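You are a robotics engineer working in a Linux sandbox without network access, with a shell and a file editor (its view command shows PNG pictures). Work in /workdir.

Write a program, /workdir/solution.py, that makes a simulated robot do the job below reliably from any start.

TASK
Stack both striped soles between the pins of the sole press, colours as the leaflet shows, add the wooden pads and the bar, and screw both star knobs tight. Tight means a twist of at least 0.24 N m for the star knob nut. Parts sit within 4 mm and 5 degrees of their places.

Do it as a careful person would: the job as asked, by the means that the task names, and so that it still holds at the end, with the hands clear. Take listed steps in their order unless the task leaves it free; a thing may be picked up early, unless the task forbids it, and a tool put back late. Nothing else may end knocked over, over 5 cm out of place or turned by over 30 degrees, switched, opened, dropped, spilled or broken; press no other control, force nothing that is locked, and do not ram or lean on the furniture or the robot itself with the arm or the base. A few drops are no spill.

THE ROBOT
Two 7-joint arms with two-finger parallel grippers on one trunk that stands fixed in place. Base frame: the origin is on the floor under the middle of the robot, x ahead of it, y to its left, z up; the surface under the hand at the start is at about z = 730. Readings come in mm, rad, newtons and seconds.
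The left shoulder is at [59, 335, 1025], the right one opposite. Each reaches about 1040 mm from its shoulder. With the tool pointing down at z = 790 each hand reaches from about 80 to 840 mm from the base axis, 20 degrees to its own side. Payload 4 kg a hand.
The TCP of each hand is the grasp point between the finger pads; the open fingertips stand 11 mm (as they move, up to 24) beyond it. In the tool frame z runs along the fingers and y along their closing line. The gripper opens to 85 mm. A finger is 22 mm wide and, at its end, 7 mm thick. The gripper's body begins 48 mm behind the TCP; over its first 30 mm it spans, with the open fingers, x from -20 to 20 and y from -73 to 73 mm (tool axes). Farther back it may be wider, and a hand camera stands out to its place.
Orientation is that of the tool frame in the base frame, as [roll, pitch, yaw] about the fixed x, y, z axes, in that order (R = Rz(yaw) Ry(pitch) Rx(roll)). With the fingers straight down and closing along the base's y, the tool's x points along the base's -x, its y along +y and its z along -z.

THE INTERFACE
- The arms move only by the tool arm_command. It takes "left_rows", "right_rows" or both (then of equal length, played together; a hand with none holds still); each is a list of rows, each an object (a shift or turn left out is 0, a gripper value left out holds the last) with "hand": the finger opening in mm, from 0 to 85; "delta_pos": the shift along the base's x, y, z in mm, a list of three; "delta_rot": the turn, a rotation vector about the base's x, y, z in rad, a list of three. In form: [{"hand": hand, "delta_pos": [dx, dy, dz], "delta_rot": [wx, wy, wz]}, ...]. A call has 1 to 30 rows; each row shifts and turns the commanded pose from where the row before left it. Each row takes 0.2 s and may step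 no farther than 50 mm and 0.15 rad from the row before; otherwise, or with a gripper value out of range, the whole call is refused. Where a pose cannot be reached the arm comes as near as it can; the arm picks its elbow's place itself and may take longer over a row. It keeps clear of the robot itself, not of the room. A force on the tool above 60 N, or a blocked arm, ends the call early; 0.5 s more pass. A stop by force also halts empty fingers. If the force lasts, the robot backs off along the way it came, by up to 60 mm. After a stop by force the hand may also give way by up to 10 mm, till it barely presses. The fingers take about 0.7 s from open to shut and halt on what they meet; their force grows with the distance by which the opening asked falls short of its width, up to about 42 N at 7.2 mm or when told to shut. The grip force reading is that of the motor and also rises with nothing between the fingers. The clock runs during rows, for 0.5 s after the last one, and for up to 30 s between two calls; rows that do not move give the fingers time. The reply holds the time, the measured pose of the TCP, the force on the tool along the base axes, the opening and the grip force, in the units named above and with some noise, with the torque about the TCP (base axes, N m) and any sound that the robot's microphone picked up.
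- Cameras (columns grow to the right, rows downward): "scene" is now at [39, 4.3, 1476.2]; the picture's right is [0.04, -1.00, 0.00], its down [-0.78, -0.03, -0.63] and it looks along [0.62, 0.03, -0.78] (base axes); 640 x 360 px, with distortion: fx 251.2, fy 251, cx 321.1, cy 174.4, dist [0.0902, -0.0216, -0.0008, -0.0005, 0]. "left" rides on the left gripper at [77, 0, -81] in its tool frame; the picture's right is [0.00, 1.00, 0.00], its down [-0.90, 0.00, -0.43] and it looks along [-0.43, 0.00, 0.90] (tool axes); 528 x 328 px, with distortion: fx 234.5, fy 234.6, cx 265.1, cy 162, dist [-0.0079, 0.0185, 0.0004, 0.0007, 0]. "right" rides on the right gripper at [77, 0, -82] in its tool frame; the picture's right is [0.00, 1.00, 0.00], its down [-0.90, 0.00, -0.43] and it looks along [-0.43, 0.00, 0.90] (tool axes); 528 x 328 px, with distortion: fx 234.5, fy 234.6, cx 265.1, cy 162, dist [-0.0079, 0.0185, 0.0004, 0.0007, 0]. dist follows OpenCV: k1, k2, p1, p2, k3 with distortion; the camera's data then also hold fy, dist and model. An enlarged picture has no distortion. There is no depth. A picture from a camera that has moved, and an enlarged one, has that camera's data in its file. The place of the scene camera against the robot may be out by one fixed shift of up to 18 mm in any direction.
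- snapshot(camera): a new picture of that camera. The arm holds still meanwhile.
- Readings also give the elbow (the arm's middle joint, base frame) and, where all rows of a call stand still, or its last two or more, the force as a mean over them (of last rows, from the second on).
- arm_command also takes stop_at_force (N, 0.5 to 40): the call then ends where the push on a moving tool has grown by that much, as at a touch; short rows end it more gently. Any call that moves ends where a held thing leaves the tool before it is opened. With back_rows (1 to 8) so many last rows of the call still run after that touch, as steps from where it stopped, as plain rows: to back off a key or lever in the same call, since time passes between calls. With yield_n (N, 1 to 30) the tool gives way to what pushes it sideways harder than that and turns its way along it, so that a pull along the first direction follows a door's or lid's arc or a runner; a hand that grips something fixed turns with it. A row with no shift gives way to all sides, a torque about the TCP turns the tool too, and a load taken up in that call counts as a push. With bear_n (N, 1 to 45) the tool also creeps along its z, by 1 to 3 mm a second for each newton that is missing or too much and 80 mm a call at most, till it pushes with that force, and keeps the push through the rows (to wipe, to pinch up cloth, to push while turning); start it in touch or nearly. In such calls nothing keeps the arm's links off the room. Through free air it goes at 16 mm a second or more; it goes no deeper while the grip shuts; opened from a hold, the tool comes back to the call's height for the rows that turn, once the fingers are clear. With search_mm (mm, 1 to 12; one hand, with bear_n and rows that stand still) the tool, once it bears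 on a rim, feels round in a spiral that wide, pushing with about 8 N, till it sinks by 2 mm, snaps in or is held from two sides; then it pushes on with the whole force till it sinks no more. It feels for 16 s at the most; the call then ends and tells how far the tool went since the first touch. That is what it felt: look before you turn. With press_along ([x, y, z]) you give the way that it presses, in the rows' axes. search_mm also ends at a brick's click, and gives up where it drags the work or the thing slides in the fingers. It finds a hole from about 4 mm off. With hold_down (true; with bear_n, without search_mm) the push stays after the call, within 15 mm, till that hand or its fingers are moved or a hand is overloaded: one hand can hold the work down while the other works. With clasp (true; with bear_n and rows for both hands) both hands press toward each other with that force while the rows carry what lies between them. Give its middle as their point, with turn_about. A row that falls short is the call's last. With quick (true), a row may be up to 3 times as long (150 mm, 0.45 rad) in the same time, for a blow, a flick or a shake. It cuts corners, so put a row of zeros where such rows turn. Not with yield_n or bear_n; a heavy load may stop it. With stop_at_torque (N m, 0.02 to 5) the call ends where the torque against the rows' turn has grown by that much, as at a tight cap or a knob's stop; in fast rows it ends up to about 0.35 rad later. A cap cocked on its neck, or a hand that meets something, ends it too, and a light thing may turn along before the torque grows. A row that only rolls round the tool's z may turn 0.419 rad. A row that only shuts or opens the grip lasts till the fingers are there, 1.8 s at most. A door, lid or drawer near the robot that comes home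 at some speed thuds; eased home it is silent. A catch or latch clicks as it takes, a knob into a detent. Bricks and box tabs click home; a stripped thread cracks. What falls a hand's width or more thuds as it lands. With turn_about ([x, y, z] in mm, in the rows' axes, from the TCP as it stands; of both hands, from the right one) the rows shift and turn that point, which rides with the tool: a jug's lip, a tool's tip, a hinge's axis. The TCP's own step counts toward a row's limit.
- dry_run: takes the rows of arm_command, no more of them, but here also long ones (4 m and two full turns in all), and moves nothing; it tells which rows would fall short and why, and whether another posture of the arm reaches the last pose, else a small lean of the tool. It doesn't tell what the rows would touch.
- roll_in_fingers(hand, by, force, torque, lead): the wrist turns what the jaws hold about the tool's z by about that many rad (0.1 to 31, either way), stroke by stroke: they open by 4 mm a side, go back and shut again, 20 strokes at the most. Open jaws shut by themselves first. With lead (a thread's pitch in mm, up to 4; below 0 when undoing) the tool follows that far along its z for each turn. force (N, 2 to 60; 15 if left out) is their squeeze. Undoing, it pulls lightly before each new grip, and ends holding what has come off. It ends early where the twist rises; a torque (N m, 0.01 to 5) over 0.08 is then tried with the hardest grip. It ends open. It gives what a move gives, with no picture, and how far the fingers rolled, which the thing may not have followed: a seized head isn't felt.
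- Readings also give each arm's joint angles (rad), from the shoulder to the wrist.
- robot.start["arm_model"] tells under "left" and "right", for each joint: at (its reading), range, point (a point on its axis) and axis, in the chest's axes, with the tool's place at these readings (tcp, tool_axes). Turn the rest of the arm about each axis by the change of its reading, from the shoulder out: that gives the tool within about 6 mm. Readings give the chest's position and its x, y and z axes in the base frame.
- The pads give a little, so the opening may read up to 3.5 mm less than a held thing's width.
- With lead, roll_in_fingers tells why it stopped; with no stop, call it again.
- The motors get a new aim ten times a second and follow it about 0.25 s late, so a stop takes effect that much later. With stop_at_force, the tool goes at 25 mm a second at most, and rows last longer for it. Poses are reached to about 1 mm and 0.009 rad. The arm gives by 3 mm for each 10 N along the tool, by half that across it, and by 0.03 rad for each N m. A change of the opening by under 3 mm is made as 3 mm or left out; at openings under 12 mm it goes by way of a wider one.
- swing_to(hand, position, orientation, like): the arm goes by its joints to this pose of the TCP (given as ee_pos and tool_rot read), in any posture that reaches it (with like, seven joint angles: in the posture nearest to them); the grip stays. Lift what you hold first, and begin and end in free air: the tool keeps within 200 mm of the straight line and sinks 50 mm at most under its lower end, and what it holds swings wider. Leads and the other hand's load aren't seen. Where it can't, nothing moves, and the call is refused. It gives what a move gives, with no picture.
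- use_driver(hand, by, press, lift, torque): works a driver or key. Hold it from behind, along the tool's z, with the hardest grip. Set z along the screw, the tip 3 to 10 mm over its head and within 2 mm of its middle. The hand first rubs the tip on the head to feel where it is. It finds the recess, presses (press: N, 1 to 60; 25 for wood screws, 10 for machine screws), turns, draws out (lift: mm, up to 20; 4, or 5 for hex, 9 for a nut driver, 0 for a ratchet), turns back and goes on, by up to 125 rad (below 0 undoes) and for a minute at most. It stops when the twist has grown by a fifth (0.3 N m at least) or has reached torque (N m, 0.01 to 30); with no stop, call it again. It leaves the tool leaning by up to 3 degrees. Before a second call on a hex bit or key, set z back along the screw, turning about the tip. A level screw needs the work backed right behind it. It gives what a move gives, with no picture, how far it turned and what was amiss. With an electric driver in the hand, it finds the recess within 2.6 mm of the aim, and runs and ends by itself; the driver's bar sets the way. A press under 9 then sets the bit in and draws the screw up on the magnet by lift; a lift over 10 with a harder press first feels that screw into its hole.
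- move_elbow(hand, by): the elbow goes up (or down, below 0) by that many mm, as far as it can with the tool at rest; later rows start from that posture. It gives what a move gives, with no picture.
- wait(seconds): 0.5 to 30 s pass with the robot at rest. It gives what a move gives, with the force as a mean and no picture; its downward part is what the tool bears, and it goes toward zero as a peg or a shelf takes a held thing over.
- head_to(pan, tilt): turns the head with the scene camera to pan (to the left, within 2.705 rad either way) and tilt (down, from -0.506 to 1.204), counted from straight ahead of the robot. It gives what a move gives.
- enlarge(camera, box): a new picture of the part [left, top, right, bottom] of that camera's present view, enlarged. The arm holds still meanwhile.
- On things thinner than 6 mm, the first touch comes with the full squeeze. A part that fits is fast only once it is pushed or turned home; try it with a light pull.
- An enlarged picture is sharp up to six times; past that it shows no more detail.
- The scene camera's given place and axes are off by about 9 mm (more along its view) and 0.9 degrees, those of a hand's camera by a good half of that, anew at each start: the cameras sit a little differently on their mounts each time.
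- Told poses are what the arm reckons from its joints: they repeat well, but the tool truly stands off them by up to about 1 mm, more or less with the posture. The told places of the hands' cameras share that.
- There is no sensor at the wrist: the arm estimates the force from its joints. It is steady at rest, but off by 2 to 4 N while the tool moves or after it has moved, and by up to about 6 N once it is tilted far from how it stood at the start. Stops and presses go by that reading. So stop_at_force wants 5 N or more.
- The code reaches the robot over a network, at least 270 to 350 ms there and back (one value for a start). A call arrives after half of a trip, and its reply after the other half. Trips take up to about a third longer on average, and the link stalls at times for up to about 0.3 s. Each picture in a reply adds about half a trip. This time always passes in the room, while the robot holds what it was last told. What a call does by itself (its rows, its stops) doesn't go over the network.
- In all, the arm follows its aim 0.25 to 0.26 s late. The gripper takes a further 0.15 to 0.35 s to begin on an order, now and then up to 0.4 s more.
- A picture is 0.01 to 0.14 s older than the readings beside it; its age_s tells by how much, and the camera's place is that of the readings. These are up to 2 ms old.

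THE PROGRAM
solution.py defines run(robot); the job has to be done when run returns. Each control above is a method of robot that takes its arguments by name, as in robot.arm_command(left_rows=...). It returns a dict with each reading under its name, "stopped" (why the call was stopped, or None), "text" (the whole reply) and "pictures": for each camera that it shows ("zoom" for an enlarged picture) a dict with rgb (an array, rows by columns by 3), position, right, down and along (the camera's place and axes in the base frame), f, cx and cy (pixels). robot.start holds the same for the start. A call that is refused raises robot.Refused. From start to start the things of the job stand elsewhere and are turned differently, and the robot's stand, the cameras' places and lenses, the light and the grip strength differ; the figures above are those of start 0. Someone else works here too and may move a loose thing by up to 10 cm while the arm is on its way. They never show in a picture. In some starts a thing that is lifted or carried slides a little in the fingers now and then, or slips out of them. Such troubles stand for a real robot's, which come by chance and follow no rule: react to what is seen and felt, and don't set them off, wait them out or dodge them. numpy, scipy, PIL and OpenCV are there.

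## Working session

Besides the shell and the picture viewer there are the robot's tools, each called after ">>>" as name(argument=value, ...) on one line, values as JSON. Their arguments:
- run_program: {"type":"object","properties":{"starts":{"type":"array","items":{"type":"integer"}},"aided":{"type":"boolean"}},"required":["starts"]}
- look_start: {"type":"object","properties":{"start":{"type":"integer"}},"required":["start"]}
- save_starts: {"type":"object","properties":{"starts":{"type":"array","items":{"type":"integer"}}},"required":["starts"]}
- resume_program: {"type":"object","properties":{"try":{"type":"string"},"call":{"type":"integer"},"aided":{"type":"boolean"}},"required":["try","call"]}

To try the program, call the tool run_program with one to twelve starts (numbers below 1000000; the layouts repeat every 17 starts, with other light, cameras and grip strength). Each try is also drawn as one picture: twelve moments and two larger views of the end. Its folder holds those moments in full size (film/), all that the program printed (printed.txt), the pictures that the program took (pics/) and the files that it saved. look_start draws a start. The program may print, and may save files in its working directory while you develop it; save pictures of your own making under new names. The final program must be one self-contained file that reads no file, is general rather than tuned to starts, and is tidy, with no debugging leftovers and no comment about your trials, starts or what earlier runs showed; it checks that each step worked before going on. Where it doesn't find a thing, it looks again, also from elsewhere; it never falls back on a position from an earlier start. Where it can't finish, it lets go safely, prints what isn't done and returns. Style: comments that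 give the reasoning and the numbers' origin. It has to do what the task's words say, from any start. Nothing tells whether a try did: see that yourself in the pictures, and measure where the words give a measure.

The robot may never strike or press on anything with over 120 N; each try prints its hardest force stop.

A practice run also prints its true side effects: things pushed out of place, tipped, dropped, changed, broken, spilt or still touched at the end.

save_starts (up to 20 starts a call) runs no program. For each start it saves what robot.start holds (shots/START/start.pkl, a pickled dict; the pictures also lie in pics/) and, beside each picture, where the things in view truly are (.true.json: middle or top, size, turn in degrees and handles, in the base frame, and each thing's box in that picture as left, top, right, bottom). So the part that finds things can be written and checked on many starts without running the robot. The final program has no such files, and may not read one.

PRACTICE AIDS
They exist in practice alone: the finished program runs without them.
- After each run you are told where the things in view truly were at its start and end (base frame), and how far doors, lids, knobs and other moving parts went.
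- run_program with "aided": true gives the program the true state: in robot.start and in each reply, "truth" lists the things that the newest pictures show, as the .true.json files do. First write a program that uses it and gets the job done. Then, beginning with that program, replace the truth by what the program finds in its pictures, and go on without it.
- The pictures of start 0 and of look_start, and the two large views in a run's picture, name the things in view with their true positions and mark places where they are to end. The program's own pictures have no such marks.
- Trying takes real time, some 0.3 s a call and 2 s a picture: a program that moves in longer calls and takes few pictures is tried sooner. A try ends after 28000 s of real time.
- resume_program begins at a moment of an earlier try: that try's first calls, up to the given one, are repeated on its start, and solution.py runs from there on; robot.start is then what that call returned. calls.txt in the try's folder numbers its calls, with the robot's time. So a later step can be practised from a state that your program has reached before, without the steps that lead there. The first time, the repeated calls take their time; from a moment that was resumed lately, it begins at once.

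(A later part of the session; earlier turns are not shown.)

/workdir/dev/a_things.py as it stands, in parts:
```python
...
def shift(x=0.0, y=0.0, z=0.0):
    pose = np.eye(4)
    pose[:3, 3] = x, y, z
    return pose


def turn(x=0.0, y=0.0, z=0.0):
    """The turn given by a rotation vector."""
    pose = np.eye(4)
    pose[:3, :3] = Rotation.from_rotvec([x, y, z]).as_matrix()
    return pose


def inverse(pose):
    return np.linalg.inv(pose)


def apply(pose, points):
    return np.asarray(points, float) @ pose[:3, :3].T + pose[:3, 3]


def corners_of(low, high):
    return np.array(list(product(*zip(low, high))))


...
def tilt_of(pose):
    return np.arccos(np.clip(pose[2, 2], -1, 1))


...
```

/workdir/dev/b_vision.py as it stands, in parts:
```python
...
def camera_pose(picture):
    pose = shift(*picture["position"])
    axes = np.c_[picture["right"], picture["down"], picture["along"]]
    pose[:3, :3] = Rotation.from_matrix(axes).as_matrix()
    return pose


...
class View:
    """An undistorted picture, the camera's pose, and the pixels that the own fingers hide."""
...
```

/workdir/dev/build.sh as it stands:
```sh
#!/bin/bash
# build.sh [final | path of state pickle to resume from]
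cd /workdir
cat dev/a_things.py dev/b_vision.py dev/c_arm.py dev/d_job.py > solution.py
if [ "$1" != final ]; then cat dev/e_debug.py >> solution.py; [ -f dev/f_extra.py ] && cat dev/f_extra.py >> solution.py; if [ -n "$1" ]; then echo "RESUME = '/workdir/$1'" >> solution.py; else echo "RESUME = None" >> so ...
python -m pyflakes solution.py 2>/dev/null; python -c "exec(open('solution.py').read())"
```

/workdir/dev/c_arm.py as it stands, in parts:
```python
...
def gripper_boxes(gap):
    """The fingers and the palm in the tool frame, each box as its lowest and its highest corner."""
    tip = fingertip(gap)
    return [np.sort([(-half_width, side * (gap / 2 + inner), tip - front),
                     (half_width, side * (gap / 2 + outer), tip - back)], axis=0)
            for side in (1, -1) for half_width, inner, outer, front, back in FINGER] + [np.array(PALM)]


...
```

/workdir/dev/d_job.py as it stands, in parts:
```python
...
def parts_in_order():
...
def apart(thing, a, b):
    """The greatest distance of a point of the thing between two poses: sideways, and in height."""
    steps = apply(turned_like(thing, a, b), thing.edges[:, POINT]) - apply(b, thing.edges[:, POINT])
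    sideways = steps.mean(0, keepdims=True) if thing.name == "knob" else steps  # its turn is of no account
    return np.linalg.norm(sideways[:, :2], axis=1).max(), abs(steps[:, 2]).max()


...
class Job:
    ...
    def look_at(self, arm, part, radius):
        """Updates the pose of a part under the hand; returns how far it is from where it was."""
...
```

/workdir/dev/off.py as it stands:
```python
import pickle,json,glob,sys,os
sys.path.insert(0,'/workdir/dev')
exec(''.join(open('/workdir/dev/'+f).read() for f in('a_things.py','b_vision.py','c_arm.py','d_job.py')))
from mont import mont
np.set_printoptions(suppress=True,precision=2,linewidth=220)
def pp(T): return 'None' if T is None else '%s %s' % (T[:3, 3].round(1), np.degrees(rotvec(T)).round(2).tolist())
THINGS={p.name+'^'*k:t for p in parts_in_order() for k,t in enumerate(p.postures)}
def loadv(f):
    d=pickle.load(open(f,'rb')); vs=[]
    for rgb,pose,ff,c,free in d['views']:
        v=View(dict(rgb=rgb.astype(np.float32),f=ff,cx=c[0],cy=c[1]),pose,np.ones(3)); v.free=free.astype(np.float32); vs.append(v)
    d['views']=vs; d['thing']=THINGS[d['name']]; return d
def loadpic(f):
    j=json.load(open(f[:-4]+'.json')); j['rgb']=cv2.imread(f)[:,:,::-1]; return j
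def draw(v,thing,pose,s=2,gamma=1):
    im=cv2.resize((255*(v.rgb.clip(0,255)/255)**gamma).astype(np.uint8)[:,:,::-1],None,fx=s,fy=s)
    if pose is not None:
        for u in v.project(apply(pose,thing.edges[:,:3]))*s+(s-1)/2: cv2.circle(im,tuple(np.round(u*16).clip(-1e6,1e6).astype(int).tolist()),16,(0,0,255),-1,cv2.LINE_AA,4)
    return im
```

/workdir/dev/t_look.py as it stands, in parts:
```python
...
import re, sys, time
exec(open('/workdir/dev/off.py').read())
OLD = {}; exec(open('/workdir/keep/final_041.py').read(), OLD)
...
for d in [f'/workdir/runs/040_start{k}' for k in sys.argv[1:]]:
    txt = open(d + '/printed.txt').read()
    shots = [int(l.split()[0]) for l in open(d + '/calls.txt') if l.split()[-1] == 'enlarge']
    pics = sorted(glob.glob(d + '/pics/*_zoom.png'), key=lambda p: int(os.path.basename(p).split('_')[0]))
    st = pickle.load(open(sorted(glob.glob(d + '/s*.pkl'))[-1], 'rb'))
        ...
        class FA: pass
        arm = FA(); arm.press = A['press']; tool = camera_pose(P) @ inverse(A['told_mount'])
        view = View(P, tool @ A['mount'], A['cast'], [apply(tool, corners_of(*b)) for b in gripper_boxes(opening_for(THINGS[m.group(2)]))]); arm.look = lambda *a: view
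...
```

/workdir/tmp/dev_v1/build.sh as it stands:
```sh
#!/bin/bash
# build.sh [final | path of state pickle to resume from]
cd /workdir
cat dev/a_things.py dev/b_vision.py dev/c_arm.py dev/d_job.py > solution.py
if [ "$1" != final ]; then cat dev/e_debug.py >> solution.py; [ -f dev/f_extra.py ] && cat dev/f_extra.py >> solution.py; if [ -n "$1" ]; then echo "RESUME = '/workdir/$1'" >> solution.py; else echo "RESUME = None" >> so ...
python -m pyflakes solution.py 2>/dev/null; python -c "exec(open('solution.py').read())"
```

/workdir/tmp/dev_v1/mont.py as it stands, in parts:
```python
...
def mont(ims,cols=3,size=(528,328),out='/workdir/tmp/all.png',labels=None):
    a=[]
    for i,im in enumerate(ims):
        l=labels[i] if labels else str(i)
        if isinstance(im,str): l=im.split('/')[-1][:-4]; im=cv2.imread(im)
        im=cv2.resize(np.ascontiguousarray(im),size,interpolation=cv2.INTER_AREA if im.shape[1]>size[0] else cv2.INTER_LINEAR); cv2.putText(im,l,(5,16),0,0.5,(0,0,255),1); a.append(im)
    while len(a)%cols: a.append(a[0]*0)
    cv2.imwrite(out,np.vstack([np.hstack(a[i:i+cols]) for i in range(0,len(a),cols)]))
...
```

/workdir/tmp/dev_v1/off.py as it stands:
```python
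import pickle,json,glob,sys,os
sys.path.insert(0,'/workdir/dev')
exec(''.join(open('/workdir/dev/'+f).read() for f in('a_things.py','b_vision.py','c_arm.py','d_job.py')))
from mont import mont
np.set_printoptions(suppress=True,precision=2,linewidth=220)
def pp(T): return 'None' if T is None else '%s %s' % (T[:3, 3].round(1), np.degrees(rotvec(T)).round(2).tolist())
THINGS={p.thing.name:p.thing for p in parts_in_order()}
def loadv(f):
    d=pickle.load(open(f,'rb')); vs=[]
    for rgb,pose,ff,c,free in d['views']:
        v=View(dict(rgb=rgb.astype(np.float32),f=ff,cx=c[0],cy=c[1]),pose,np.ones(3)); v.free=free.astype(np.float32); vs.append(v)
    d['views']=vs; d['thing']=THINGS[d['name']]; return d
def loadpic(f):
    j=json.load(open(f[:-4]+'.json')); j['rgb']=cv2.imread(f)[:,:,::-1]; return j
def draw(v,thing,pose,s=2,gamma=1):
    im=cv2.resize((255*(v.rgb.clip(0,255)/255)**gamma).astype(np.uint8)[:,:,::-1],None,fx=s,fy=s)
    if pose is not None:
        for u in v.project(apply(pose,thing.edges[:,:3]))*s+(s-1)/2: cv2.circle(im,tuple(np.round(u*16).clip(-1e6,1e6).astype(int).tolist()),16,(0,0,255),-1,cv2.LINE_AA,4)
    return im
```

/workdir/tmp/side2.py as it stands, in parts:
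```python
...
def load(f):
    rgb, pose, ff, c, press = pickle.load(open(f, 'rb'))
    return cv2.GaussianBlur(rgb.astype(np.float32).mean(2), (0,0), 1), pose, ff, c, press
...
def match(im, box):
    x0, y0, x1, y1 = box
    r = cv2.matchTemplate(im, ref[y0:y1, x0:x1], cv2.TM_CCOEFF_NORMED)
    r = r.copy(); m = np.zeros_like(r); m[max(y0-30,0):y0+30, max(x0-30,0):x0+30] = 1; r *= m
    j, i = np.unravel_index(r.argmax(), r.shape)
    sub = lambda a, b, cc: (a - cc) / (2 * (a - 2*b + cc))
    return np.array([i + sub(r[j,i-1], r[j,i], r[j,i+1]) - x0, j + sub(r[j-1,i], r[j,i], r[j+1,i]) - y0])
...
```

```bash
cd /workdir && awk '/^== right pad/{f=1} /^== bar/{f=0} f' runs/040_start116/printed.txt | cut -c1-200; cat > tmp/t116.py <<'EOF'
import re
exec(open('/workdir/dev/off.py').read())
d = '/workdir/runs/040_start116'; rng = np.random.default_rng(0)
shots = [int(l.split()[0]) for l in open(d + '/calls.txt') if l.split()[-1] == 'enlarge']
pics = sorted(glob.glob(d + '/pics/*_zoom.png'), key=lambda p: int(os.path.basename(p).split('_')[0]))
st = pickle.load(open(sorted(glob.glob(d + '/s*.pkl'))[-1], 'rb')); A = st['arms'][1]; ims = []
for l in open(d + '/printed.txt'):
    m = re.match(r'\s+\[(\d+) t\d+\] look right pad sup (\S+) n\d+ \[(.*?)\] \[(.*?)\]', l)
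    if not m: continue
    call = int(m.group(1)); ref = shift(*np.array(m.group(3).split(), float)) @ turn(*np.radians(eval(m.group(4))))
    if tilt_of(ref) < .1: continue
    P = loadpic(pics[shots.index(call)]); tool = camera_pose(P) @ inverse(A['told_mount'])
    view = View(P, tool @ A['mount'], A['cast'], [apply(tool, corners_of(*b)) for b in gripper_boxes(52)])
    class FA: pass
    arm = FA(); arm.press = A['press']; arm.look = lambda *a: view; res = []
    for k in range(12):
        job = Job.__new__(Job); job.parts = parts_in_order(); part = job.parts[11]; part.thing = part.postures[0]; part.lost = False
        part.pose = ref @ shift(*rng.normal(size=3) * 2) @ turn(*rng.normal(size=3) * .03)
        job.look_at(arm, part, 25); res.append('%.0f/%.0f' % (max(apart(part.thing, part.pose, ref)), np.degrees(tilt_of(part.pose))))
    print(call, res); ims.append(draw(view, part.thing, ref, 1))
mont(ims)
EOF
python tmp/t116.py
```

```text
== right pad at call 256 t 532
GRIP right pad right hold [-23.6  -3.3  13. ] [6.17, -0.2, 176.11] roll [0. 0. 0.] cpu 0.0 [-1.216, 0.267, -0.908, 1.749, 0.223, 1.229, -0.154]
  [260 t542] look right pad sup 1.00 n2 [ 757.8 -232.4  754.8] [-5.95, -25.19, -173.01]   | seat [ 205.1 -166.3  -32.7]
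GRIP right pad right hold [-22.   -3.4  13.6] [12.33, -0.41, 175.8] roll [0. 0. 0.] cpu 0.0 [0.042, 1.274, -0.67, 0.307, 0.611, 1.566, -0.208]
  [262 t545] look right pad sup 0.99 n2 [ 758.2 -232.3  754.9] [-6.98, -24.82, -173.1]   | seat [ 205.5 -166.1  -32.6]
GRIP right pad right hold [-20.5  -3.5  14. ] [18.47, -0.61, 175.27] roll [0. 0. 0.] cpu 0.0 [0.206, 1.279, -0.496, 0.311, 0.77, 1.602, -0.302]
  [264 t547] look right pad sup 0.99 n2 [ 758.4 -232.9  754.8] [-7.1, -24.67, -173.13]   | seat [ 205.7 -166.7  -32.7]
  [266 t549] look right pad sup 0.99 n2 [ 758.4 -232.4  755.3] [-6.83, -25.27, -172.87]   | seat [ 205.7 -166.2  -32.2]
      reach [ 779.3 -222.4  765.6] [-16.51, -8.01, 3.18] aside -1.0 room 4.3
  [272 t566] hand right pad sup 1.00 n2 [551.3 -68.2 851.9] [0.08, 0.58, 0.93]  | hold [-21.1  -4.4  13.8] [17.78, -0.49, 174.58] gap 39.6 f 37.5 | seat [-0.  -0.6 64.7]
  [274 t569] hand right pad sup 0.98 n2 [551.4 -68.  804.4] [0.05, 0.11, 0.31]  | hold [-20.9  -4.5  13.8] [17.87, -0.48, 174.64] gap 39.6 f 38.0 | seat [-0.  -0.3 17.2]
  [276 t572] hand right pad sup 0.97 n2 [551.  -67.6 786.7] [0.01, -0.17, 0.36]  | hold [-20.9  -4.4  13.8] [17.76, -0.48, 174.64] gap 39.6 f 37.4 | seat [-0.4  0.1 -0.4]
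      free [551.1 -67.9 786.1] [0.21, -0.25, 0.25] 0.92
  [280 t578] look right pad sup 0.93 n3 [550.7 -67.9 787.2] [0.0, 0.0, 0.26]   | seat [-0.7 -0.2 -0. ]
260 ['0/17', '0/17', '0/17', '0/17', '0/17', '0/17', '0/17', '0/17', '0/17', '0/17', '0/17', '0/17']
262 ['0/17', '0/17', '0/17', '0/17', '0/17', '0/17', '0/17', '0/17', '0/17', '0/17', '0/17', '0/17']
264 ['0/17', '0/17', '0/17', '0/17', '0/17', '0/17', '0/17', '0/17', '0/17', '0/17', '0/17', '0/17']
266 ['7/27', '0/17', '0/17', '0/17', '0/17', '0/17', '0/17', '0/17', '0/17', '0/17', '0/17', '0/17']
```

View /workdir/tmp/all.png

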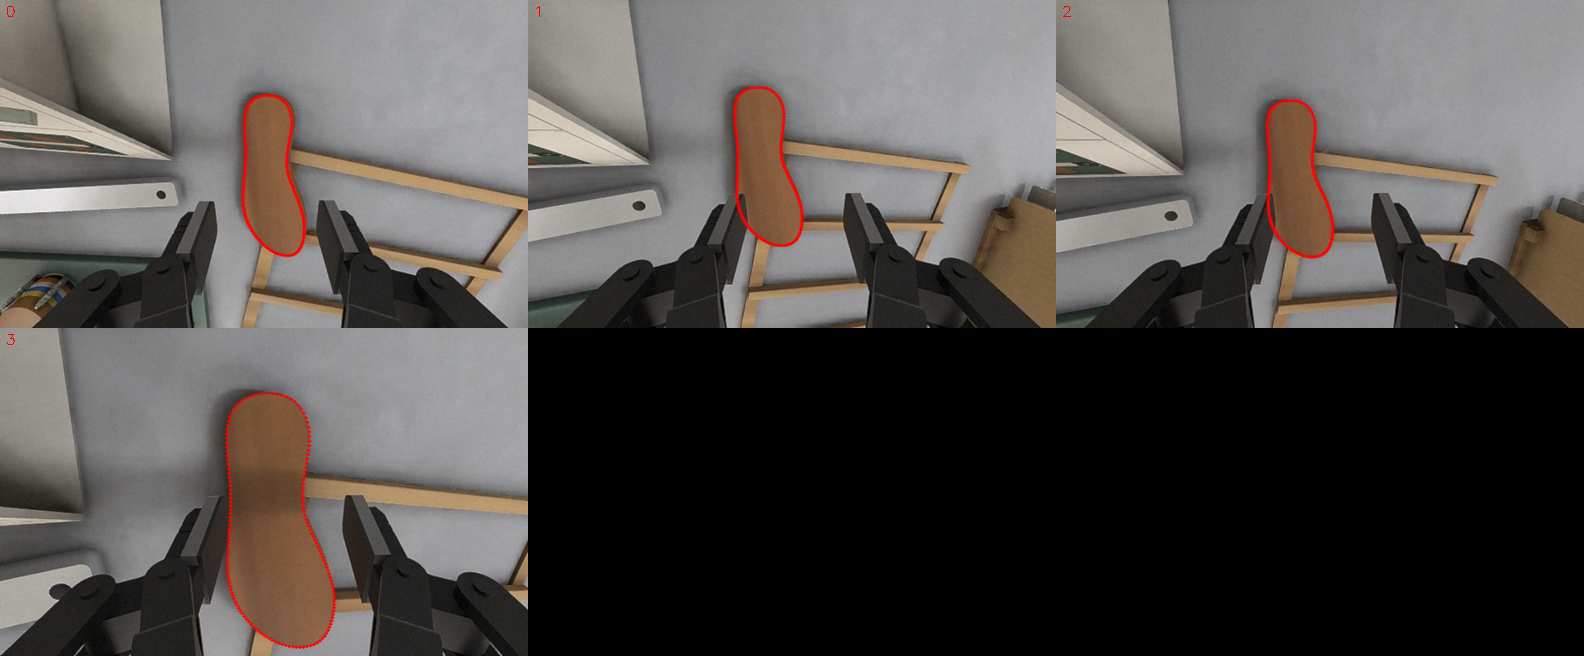

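```bash
cd /workdir && cat > dev/stripes.py <<'EOF'
"""the last scene zoom of each try (taken with the bar down): shows both heels"""
import sys, glob, json, os, cv2
sys.path.insert(0, '/workdir/dev'); from mont import mont
ims, labels = [], []
for d in sys.argv[1:]:
    ps = [p for p in sorted(glob.glob(d + '/pics/*_zoom.png')) if json.load(open(p[:-4] + '.json'))['position'][2] > 1300]
    ims.append(cv2.imread(ps[-1])); labels.append(d.split('/')[-1])
mont(ims, cols=3, size=(512, 288), labels=labels)
EOF
python dev/stripes.py runs/041_start{124,125,127} runs/040_start{120,121} runs/041_start130
```

```text
(no output)
```

View /workdir/tmp/all.png

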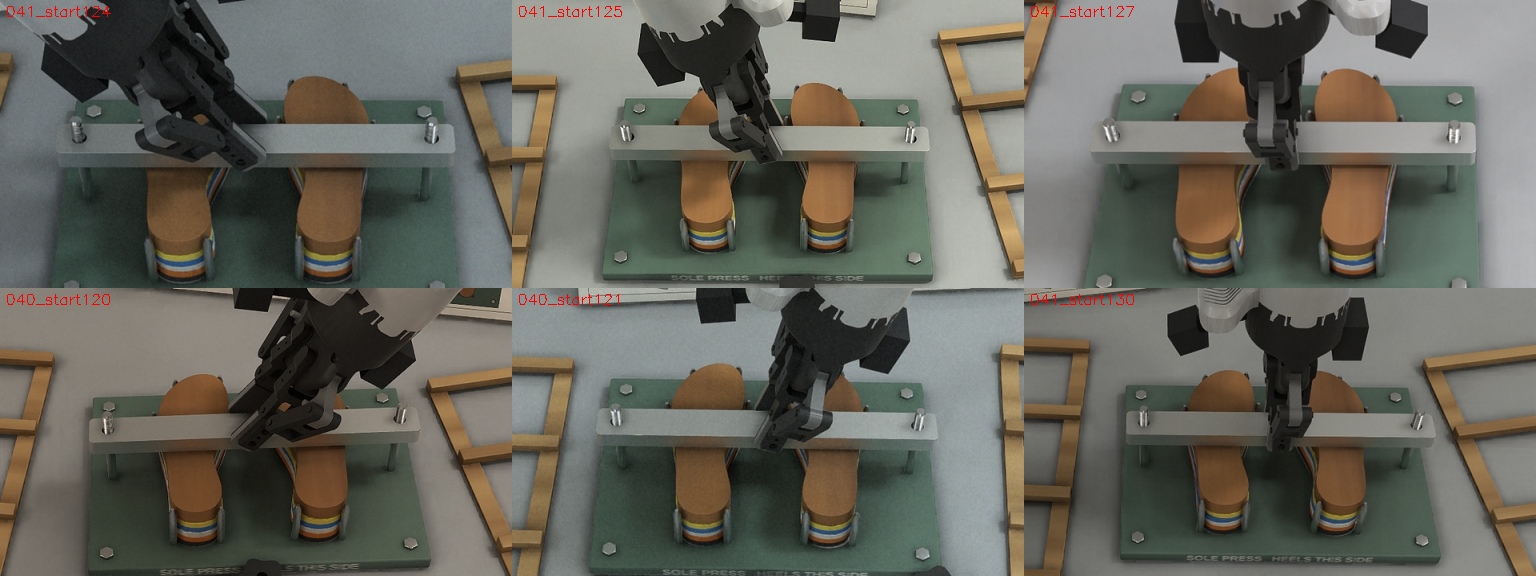

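```bash
cd /workdir && dev/build.sh final && awk 'length>120{print FILENAME": "FNR": "length}' solution.py; cp solution.py keep/final_042.py
diff keep/final_041.py solution.py
```

```text
493a494,498
> def leaves_doubt(found):
>     """Whether a better fit may lie near by. The bar's long edges fit wherever it lies along them."""
>     return found.support < CLEAR_SUPPORT or found.thing.name == "bar"
> 
> 
1003c1008
<         if found.support < CLEAR_SUPPORT:
---
>         if leaves_doubt(found):
1009,1017c1014,1022
<         found = fit([view], thing, turned_like(thing, found.pose, guess), LYING, reach=2.5)
<         # One picture gives the height only to a few mm; if the part lies flat, the surface gives it.
<         z = min(heights + [(arm.press @ part.seat)[2, 3]], key=lambda z: abs(found.pose[2, 3] - z))
<         level = raised(levelled(found.pose), z - found.pose[2, 3])
<         if apart(thing, found.pose, level)[1] < 10:
<             flat = fit([view], thing, level, FLAT, reach=3)
<             if flat.support >= max(found.support - 0.12, GOOD_SUPPORT):
<                 found = flat
<         part.pose = found.pose
---
>         rough = turned_like(thing, found.pose, guess)
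>         free = fit([view], thing, rough, LYING, reach=2.5)
>         # One picture gives the height only to a few mm, and the narrow bar's roll hardly at all.
>         # If the part lies flat, the surface gives both; so a flat pose near by may fit a little worse.
>         z = min(heights + [(arm.press @ part.seat)[2, 3]], key=lambda z: abs(rough[2, 3] - z))
>         level = raised(levelled(rough), z - rough[2, 3])
>         flat = fit([view], thing, level, FLAT, reach=3)
>         worse = 0.12 if apart(thing, free.pose, level)[1] < 10 else 0.0
>         part.pose = flat.pose if flat.support >= max(free.support - worse, GOOD_SUPPORT) else free.pose
1132c1137
<         if found.support < CLEAR_SUPPORT:
---
>         if leaves_doubt(found):
1135a1141,1142
>             if thing.name == "bar":  # it may have been pushed along when its ends were out of view
>                 slides += [guess @ shift(y=y) for y in range(-100, 101, 10)]
```

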